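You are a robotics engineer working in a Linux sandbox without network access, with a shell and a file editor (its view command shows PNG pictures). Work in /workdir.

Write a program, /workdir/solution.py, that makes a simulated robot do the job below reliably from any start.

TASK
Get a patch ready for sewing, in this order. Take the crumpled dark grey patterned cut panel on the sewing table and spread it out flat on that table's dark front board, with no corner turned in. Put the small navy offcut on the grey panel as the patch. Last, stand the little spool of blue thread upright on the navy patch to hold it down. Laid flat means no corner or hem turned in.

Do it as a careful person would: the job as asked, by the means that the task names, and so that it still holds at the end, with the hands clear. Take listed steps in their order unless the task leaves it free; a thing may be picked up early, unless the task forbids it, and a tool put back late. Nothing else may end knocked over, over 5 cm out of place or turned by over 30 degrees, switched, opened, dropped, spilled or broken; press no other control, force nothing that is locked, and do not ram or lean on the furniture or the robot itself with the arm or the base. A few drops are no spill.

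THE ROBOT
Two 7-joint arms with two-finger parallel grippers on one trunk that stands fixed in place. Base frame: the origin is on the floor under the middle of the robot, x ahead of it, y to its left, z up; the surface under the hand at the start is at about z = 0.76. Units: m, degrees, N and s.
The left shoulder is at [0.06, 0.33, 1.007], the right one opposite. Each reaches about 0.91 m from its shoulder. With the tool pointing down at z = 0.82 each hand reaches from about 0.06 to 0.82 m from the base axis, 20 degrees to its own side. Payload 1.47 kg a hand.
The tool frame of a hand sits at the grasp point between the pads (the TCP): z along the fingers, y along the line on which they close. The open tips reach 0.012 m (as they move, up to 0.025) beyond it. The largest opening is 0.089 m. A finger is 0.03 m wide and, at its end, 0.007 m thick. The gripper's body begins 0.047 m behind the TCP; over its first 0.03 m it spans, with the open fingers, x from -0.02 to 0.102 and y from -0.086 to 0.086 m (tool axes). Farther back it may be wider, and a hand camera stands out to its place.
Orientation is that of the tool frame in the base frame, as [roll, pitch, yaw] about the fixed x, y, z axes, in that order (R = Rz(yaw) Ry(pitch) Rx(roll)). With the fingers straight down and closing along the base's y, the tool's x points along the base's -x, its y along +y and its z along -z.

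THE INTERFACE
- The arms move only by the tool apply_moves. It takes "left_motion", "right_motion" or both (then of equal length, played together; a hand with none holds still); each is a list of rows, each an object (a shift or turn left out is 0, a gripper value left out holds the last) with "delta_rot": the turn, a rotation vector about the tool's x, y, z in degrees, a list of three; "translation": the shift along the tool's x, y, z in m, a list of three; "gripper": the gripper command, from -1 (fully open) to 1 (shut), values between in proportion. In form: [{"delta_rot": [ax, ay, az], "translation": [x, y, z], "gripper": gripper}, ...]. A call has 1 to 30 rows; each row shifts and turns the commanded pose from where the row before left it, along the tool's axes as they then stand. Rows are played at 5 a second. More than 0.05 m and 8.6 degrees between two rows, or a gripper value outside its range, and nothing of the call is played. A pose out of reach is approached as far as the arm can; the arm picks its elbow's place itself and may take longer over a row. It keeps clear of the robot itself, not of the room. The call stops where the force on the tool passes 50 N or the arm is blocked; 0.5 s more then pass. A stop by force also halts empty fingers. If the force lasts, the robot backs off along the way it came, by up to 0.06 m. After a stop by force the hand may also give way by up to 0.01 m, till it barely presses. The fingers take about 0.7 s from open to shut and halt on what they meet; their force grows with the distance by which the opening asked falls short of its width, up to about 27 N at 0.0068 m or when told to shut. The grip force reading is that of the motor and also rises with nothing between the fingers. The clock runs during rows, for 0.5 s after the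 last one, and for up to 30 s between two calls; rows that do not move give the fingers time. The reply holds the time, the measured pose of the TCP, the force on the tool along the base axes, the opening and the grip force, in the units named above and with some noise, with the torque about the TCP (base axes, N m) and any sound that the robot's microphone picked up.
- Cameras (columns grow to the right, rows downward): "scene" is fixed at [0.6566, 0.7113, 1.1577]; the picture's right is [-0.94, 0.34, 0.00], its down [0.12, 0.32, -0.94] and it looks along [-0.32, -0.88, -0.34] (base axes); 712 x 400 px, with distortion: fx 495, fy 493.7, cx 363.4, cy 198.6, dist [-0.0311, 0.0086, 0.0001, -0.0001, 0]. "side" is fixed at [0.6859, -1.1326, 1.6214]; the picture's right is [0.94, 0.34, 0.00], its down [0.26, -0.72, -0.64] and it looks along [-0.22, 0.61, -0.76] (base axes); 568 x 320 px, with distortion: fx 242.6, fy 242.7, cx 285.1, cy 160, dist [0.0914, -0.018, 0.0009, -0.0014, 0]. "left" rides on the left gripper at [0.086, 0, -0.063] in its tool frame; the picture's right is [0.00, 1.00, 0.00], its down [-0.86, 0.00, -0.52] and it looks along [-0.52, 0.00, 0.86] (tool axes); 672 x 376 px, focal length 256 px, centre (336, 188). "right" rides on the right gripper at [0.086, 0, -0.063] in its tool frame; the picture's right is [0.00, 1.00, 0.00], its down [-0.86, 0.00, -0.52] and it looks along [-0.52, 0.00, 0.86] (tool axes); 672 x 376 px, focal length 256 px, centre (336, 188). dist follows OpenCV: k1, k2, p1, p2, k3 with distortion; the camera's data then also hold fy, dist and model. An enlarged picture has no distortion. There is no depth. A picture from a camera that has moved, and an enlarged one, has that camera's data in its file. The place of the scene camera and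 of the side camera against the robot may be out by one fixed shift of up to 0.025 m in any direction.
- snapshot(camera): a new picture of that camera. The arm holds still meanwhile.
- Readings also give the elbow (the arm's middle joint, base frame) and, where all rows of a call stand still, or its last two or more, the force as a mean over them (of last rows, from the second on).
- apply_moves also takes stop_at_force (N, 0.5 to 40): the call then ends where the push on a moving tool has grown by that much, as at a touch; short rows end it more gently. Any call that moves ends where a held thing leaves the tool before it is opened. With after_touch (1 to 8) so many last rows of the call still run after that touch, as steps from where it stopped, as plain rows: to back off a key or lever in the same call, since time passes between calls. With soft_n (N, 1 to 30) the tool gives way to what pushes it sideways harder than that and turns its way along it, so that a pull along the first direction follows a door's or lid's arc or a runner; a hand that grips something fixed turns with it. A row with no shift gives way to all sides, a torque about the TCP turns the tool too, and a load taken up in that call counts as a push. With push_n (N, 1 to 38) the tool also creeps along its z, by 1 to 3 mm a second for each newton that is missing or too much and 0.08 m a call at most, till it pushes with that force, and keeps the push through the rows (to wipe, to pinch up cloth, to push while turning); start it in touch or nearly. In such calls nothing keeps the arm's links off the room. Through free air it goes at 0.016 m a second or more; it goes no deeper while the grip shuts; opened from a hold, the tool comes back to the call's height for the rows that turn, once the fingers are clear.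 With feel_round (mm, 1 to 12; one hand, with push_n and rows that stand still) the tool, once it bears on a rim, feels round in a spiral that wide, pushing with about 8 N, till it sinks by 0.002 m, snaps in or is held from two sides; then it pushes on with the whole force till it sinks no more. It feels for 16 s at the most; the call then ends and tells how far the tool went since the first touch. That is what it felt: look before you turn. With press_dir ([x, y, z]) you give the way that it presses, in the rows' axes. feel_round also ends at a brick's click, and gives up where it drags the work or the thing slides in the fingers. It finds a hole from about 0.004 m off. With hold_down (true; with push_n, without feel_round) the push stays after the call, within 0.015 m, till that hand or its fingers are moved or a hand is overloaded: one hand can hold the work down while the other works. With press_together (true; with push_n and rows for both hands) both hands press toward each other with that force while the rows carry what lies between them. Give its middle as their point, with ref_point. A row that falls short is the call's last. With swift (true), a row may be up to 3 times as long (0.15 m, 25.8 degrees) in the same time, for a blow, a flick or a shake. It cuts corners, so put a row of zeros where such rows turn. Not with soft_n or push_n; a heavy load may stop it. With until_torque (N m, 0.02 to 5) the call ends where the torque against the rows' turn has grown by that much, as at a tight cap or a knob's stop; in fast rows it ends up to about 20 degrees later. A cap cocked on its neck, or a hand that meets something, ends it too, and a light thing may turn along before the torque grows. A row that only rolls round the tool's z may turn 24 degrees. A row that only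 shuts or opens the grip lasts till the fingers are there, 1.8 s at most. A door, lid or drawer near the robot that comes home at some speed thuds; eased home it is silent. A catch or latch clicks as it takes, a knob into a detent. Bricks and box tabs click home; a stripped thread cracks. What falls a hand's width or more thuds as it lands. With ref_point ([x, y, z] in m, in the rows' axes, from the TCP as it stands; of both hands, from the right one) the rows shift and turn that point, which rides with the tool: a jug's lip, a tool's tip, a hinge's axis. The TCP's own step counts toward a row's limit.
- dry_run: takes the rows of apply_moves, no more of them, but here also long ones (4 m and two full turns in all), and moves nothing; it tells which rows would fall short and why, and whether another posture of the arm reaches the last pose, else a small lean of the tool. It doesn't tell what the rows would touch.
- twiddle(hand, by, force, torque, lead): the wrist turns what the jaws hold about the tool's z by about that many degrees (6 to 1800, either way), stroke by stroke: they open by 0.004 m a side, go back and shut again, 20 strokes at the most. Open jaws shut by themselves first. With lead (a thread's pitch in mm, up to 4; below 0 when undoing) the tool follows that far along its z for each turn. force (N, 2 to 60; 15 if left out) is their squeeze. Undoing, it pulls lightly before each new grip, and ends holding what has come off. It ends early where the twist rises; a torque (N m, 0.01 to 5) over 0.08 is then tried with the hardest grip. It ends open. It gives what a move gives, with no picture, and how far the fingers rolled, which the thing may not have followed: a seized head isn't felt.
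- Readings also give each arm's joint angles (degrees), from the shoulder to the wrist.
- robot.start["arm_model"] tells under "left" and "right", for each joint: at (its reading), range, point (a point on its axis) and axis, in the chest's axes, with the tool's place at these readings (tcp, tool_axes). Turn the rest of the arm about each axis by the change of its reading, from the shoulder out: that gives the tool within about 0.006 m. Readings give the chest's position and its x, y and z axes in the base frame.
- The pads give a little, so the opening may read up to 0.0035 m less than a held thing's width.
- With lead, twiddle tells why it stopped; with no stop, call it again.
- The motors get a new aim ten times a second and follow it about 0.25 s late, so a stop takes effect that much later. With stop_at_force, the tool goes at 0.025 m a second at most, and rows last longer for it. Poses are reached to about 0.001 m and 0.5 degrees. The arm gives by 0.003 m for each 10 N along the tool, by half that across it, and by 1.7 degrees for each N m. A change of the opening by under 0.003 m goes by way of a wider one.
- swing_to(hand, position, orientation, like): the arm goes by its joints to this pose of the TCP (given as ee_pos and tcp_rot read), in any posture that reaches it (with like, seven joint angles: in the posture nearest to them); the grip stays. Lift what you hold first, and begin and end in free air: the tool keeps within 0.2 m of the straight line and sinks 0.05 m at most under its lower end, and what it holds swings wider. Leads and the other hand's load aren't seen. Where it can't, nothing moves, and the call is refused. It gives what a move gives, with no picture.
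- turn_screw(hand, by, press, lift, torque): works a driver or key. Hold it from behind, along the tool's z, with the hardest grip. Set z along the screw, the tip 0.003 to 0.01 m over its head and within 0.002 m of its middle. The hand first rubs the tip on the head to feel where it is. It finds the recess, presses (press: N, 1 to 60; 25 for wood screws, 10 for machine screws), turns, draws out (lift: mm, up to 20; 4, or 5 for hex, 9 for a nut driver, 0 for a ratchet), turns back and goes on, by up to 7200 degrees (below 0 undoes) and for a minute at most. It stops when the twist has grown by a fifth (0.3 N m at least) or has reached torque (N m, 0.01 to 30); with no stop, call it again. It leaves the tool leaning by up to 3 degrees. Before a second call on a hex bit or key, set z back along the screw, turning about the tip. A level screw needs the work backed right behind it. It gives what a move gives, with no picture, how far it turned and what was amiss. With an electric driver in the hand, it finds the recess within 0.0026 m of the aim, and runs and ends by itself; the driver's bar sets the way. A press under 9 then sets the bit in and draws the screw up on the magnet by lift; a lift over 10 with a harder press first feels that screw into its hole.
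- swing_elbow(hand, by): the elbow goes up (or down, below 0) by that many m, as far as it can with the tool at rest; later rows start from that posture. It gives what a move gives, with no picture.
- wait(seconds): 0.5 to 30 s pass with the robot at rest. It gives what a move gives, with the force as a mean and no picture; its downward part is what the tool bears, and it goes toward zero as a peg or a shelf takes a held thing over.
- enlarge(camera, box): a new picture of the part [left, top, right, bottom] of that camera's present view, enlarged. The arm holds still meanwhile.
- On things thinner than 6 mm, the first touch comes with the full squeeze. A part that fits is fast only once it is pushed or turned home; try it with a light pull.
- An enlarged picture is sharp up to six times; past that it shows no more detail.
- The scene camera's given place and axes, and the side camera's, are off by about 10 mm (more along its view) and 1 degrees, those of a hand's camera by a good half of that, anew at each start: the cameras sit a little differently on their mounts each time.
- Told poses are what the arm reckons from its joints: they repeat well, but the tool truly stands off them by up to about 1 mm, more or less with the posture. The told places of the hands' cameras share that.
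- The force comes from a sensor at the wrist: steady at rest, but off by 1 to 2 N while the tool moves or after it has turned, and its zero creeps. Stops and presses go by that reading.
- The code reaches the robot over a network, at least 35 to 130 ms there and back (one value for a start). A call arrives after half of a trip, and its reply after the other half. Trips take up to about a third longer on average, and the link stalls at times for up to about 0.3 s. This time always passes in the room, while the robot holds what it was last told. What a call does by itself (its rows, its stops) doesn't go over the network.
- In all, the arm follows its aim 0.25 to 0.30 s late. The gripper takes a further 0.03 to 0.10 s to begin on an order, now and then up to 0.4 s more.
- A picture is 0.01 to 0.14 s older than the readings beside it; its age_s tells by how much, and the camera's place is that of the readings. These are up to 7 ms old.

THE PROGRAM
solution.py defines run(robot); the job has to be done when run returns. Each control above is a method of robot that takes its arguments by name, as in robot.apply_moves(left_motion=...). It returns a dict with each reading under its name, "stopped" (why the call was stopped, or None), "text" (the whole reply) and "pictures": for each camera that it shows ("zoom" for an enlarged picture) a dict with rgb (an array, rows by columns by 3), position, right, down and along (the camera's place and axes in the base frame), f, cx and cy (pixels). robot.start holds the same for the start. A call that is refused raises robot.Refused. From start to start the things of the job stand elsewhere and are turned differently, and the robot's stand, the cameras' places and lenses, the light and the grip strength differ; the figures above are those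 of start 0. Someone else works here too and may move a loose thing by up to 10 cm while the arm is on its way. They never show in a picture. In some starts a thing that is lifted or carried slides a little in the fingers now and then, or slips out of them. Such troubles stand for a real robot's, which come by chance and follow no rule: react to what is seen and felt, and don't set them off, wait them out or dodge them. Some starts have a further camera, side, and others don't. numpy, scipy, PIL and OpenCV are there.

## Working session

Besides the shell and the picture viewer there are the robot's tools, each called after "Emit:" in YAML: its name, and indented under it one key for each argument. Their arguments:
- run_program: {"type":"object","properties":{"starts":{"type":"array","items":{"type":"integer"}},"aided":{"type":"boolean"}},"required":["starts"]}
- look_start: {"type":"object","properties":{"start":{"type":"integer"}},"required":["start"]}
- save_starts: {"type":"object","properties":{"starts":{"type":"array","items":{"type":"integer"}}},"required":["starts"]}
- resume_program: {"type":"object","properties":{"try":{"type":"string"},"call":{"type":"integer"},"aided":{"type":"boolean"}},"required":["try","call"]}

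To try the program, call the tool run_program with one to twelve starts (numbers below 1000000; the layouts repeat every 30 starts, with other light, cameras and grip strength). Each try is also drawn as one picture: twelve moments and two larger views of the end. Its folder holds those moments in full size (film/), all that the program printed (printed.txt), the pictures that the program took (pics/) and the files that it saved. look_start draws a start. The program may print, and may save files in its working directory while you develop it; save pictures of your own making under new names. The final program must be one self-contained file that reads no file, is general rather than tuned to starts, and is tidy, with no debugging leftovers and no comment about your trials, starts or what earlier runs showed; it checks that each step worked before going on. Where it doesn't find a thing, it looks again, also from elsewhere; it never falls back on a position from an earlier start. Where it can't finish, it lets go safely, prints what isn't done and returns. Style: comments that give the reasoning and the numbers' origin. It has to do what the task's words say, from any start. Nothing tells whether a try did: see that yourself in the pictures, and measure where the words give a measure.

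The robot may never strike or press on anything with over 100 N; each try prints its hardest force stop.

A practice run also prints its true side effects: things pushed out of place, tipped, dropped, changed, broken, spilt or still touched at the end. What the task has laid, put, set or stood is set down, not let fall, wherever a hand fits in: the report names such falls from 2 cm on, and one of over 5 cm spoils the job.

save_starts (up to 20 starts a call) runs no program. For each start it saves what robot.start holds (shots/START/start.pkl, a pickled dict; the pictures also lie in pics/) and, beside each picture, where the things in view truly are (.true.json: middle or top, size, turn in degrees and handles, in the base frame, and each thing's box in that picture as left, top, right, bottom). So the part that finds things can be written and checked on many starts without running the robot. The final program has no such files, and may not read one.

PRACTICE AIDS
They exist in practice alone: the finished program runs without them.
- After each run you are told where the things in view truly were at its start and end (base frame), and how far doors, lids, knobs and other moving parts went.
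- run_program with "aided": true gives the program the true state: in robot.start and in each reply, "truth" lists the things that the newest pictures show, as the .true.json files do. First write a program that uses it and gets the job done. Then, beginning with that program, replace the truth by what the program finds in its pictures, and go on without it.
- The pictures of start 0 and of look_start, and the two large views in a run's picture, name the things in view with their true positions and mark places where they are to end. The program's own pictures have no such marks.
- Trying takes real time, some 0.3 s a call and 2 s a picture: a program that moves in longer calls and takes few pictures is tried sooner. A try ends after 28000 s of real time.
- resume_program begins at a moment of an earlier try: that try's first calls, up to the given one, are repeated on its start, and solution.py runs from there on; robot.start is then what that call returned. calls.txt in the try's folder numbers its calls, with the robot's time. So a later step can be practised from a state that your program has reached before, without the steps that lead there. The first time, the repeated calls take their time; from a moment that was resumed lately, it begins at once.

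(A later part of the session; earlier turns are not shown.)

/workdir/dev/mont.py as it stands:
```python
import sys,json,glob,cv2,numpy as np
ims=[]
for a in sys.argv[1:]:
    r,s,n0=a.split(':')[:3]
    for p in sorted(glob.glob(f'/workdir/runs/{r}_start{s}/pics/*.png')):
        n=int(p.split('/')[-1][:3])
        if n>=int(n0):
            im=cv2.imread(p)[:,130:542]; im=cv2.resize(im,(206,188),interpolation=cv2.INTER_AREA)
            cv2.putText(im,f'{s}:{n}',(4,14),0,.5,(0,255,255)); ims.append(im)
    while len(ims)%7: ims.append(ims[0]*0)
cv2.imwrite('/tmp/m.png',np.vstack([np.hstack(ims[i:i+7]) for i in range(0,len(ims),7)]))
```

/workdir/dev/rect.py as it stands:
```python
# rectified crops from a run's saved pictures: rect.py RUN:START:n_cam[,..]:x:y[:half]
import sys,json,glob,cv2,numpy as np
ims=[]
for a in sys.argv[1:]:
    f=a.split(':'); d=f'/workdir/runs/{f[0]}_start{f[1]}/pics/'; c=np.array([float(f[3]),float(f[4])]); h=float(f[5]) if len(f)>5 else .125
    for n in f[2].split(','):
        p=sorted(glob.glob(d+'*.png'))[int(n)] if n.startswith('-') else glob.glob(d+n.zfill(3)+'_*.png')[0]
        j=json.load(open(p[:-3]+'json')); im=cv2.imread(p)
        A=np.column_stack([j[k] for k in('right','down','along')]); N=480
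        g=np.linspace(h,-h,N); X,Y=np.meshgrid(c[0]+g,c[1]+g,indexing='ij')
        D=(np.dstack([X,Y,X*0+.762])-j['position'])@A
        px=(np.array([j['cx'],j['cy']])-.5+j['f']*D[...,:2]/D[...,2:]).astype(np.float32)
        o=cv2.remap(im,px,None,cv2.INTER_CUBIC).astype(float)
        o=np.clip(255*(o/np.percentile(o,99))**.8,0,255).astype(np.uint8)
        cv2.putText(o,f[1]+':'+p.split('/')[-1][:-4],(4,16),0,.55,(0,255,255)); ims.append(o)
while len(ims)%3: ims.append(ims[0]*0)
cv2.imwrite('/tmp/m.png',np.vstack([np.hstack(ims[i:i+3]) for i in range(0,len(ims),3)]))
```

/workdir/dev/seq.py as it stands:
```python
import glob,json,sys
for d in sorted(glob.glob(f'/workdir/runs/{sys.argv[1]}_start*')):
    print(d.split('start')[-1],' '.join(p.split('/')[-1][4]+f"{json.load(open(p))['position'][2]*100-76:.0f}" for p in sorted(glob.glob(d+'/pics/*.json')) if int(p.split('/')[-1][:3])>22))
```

```bash
cd /workdir; python3 dev/seq.py 024; python3 dev/rect.py 023:3001:-1:0.386:0.07 023:3002:-1:0.389:0.025 023:3004:-1:0.337:0.219 023:3005:-1:0.395:0.07 023:3006:-1:0.439:0.015 023:3007:-1:0.388:0.064 023:3008:-1:0.375:0.076 023:3010:-1:0.383:0.068 023:3012:-1:0.382:0.123 024:3015:-1:0.384:0.022 024:3016:-1:0.343:0.072 024:3017:-1:0.443:0.016 024:3018:-1:0.387:0.074 024:3021:-1:0.39:0.151 024:3024:-1:0.39:0.018 024:3025:-1:0.336:0.068 024:3026:-1:0.441:0.067 024:3029:-1:0.392:0.111; python3 -c "
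import cv2,numpy as np;i=cv2.imread('/tmp/m.png');i=np.hstack([i[:1440],i[1440:]]);cv2.imwrite('/tmp/ends.png',cv2.resize(i,None,fx=.52,fy=.52,interpolation=cv2.INTER_AREA))"; python3 dev/mont.py 024:3017:26 024:3021:26 024:3026:26; md5sum solution.py dev/main.py runs/024_start3029/solution.py
```

```text
3015 l16 l27 l27 r16 r27 r17 r10 r10 r12 r12 r12 r12 r12 r12 r12 r12 r27 r27
3016 l16 l27 l27 r16 r27 r17 r10 r10 r12 r12 r12 r12 r12 r12 r12 r12 r27 r27
3017 l16 l27 l27 r16 r27 r17 r27 l34 l34 r16 r10 r10 r12 r12 r12 r12 r12 r12 r12 r12 r27 r27
3018 l16 l27 l27 r16 r27 r16 r16 r10 r10 r12 r12 r12 r12 r12 r12 r12 r12 r27 r27
3021 l16 l27 l27 l27 l27 r16 r27 r16 r16 r10 r10 r12 r12 r12 r12 r12 r12 r12 r12 r12 r27 r27
3024 l16 l27 l27 r16 r27 r16 r10 r10 r12 r12 r12 r12 r12 r12 r12 r12 r27 r27
3025 l16 l27 l27 r16 r27 r16 r16 r10 r10 r12 r12 r12 r12 r12 r12 r12 r12 r27 r27
3026 l16 l27 l27 r16 r27 r16 r10 r10 r12 r12 r27 r16 r10 r10 r12 r12 r12 r12 r12 r12 r12 r27 r27
3029 l16 l27 l27 r16 r27 r16 r10 r10 r12 r12 r12 r12 r12 r12 r12 r12 r27 r27
d9330c07bef059c5c2d0e8d21f4d3559  solution.py
d9330c07bef059c5c2d0e8d21f4d3559  dev/main.py
d9330c07bef059c5c2d0e8d21f4d3559  runs/024_start3029/solution.py
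```

View /tmp/ends.png

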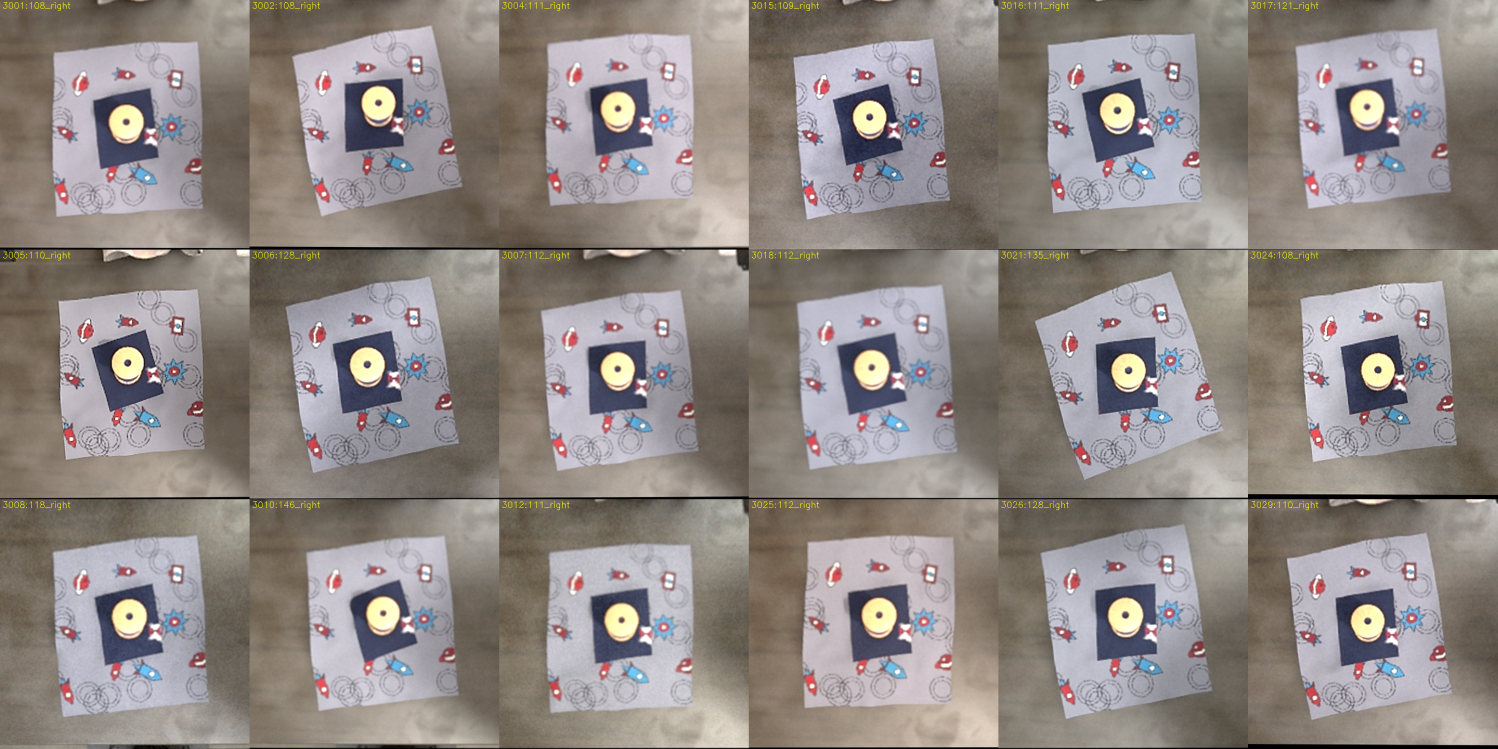

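View /tmp/m.png

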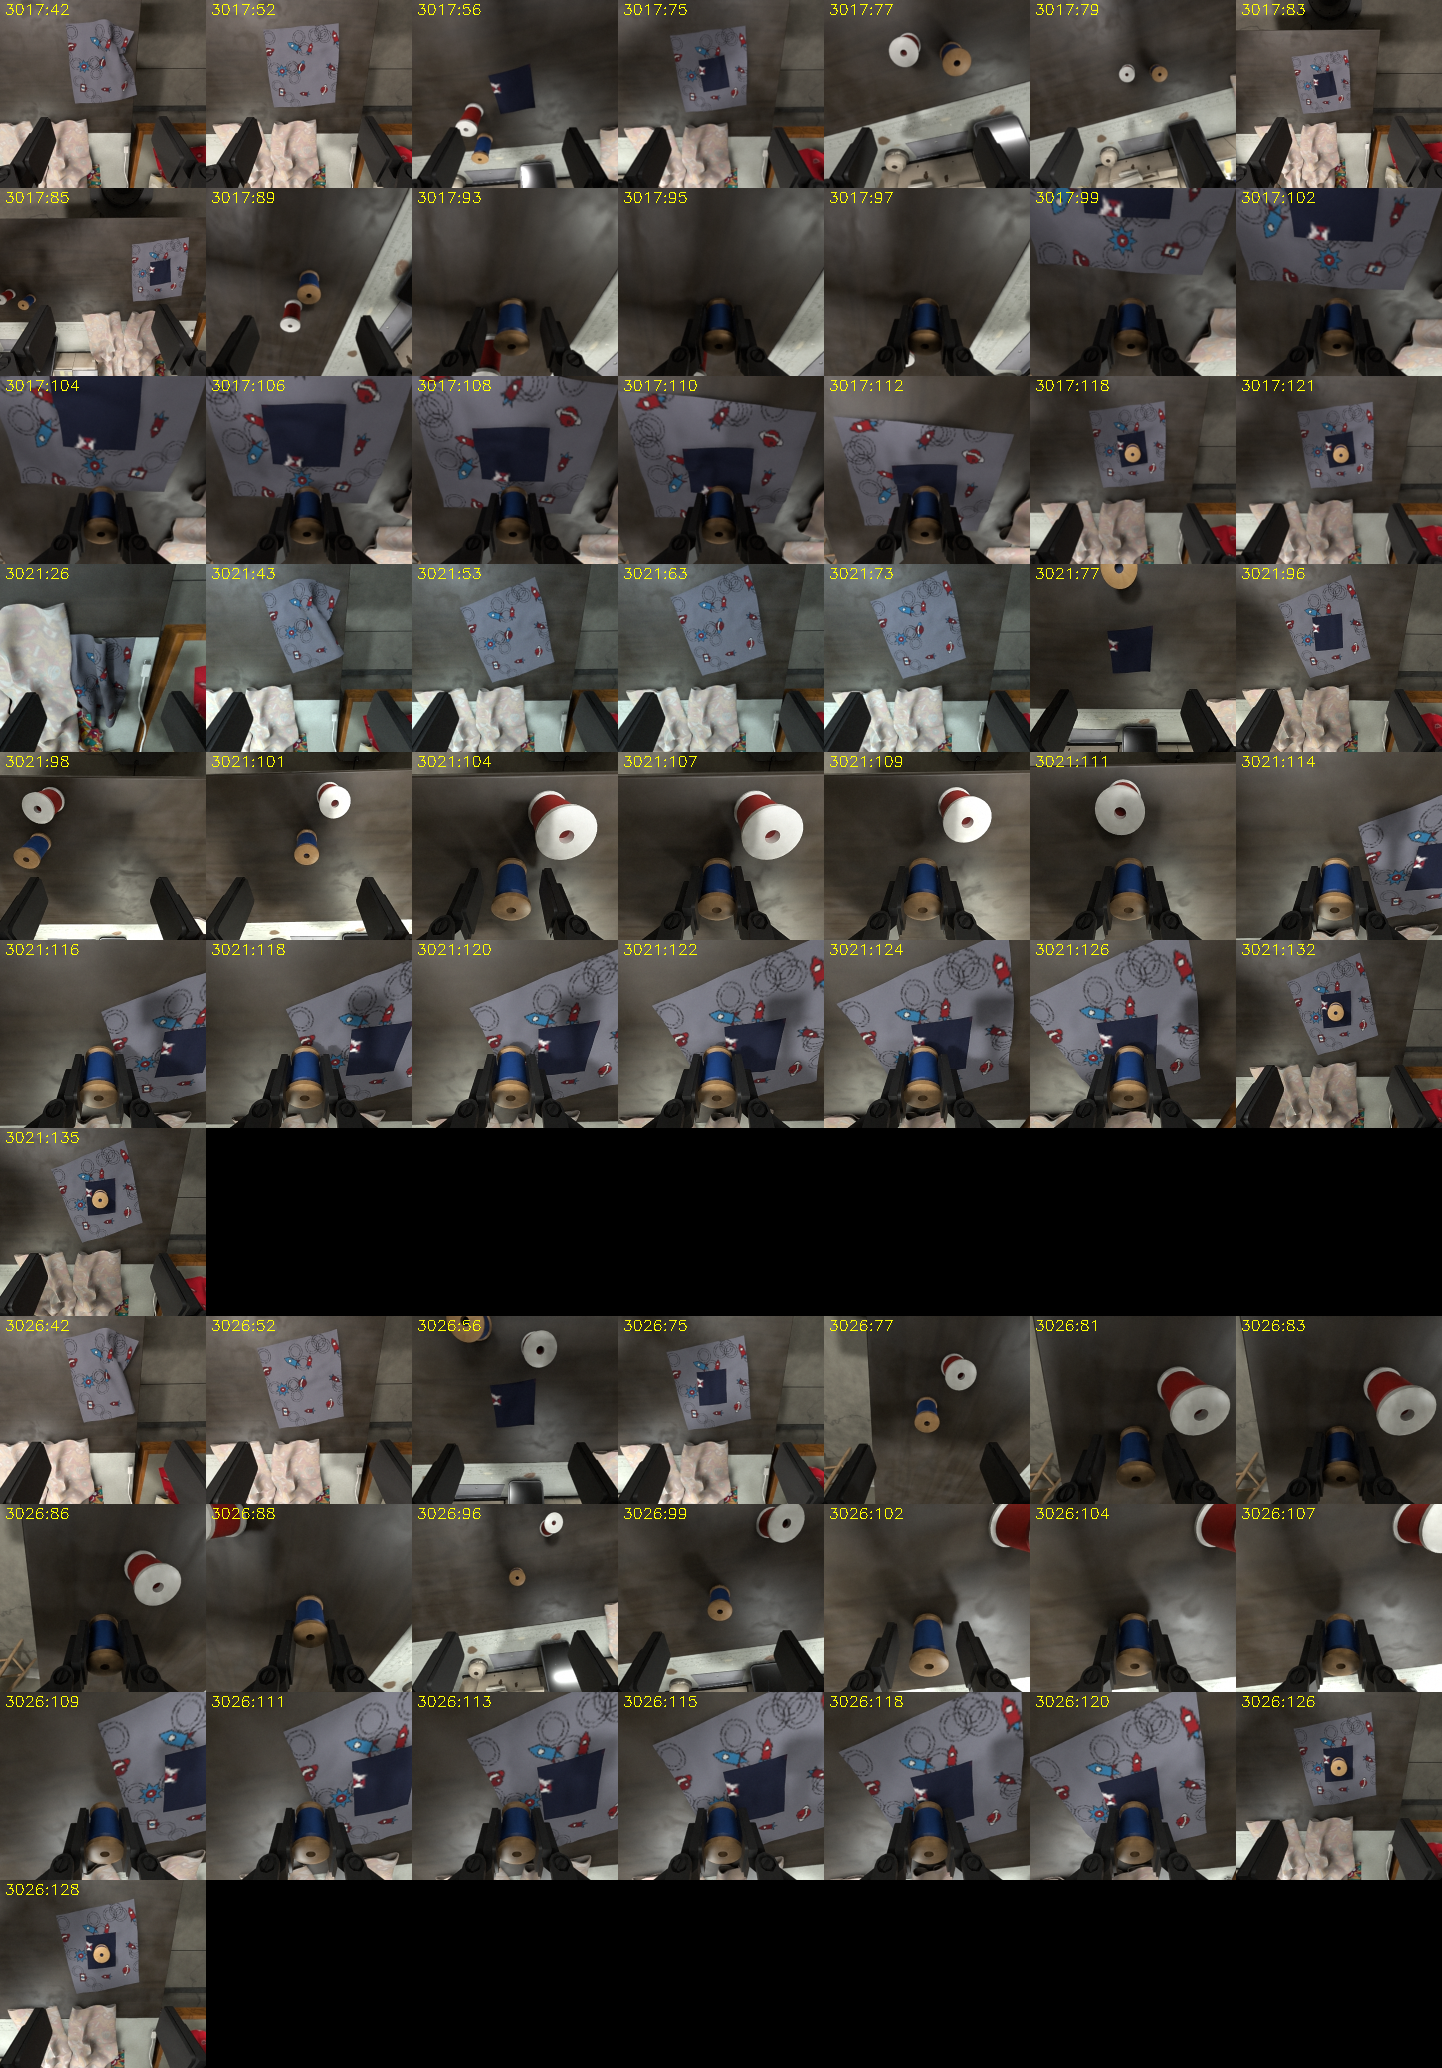

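```bash
cd /workdir; python3 dev/rect.py 023:3010:116,132,146:0.385:0.067:0.06; python3 -c "
import cv2;i=cv2.imread('/tmp/m.png');cv2.imwrite('/tmp/m.png',cv2.resize(i,None,fx=.75,fy=.75,interpolation=cv2.INTER_AREA))"; cat runs/02[234]_start*/printed.txt | sort | uniq -c; python3 dev/seq.py 020 | cut -c1-170; python3 dev/seq.py 021 | cut -c1-170
```

```text
     30 Done: the panel lies flat on the board, the patch on it, and the spool stands on the patch.
1023 l16 l27 l27 r16 r27 r16 r27 r16 r16 r10 r10 r12 r12 r12 r12 r12 r12 r12 r12 r27 r27
1026 l16 l10 l10 l12 l12 l27 l16 l27 l27 r16 r27 r16 r10 r10 r12 r12 r12 r12 r12 r12 r12 r12 r27 r27
1028 l16 l27 l27 r16 r27 r16 r16 r10 r10 r12 r12 r12 r12 r12 r12 r12 r12 r12 r27 r27
1030 l16 l10 l10 l12 l12 l27 l16 l27 l27 r16 r27 r16 r10 r10 r12 r12 r12 r12 r12 r12 r12 r27 r27
1032 l16 l10 l10 l12 l12 l27 l16 l27 l27 r16 r27 r16 r10 r10 r12 r12 r12 r12 r12 r12 r12 r27 r27
1034 l16 l10 l10 l12 l12 l27 l16 l27 l27 r16 r27 r16 r10 r10 r12 r12 r12 r12 r12 r12 r12 r27 r27
1037 l16 l27 l27 r16 r27 r16 r10 r10 r12 r12 r12 r12 r12 r12 r12 r12 r27 r27
1039 l16 l10 l10 l12 l12 l27 l16 l27 l27 r16 r27 r16 r16 r27 r10 r27 r16 r27 r10 r27 r16 r10 r27 r16 r27 r10 r27 r16 r10 r27 r16 r27 r10 r27 r16 r27 r10 r27 r16 r10 r27 r
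1046 l16 l27 l27 r16 r27 r16 r16 r10 r10 r12 r12 r12 r12 r12 r12 r12 r12 r27 r27
1049 l16 l27 l27 r16 r27 r16 r10 r10 r12 r12 r12 r12 r12 r12 r12 r12 r27 r27
1021 l16 l27 l27 r16 r27 r16 r10 r10 r12 r12 r12 r12 r12 r12 r12 r12 r27 r27
1022 l16 l27 l27 r16 r27 r16 r10 r10 r12 r12 r12 r12 r12 r12 r12 r12 r27 r27
1024 l16 l27 l27 r16 r27 r16 r10 r10 r12 r12 r12 r12 r12 r12 r12 r27 r27
1025 l16 l27 l27 r16 r27 r16 r10 r10 r12 r12 r12 r12 r12 r12 r12 r12 r27 r27
1027 l16 l27 l27 r16 r27 r16 r10 r10 r12 r12 r12 r12 r12 r12 r12 r12 r12 r27 r27
1035 l16 l27 l27 r16 r27 r16 r10 r10 r12 r12 r12 r12 r12 r12 r12 r12 r27 r27
1036 l16 l27 l27 r16 r27 r16 r10 r10 r12 r12 r12 r12 r12 r12 r12 r12 r27 r27
1038 l16 l27 l27 r16 r27 r16 r10 r10 r12 r27 r16 r10 r10 r12 r12 r12 r12 r12 r12 r12 r12 r27 r27
1039 l16 l10 l10 l12 l12 l27 l16 l27 l27 r16 r27 r16 r10 r10 r12 r12 r12 r12 r12 r12 r12 r12 r27 r27
1041 l16 l27 l27 r16 r27 r16 r10 r10 r12 r12 r12 r12 r12 r12 r12 r27 r27
1044 l16 l27 l27 r16 r27 r16 r10 r27 r16 r10 r10 r12 r12 r12 r12 r12 r12 r12 r12 r27 r27
1045 l16 l27 l27 r16 r27 r16 r10 r10 r12 r12 r12 r12 r12 r12 r12 r12 r27 r27
```

View /tmp/m.png

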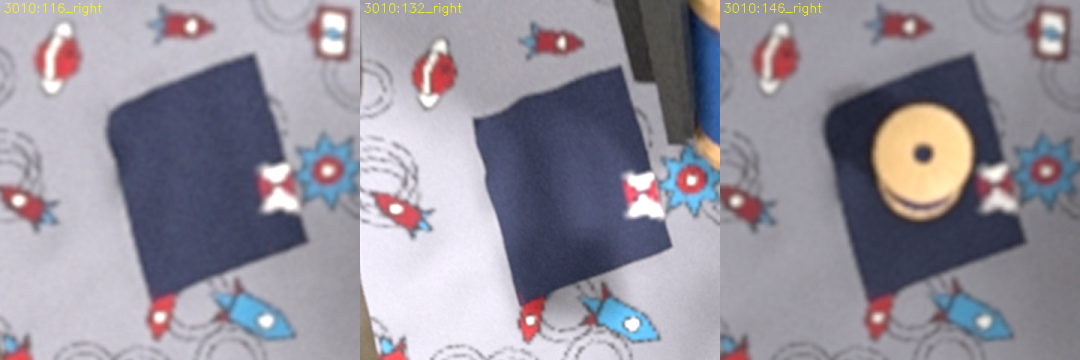

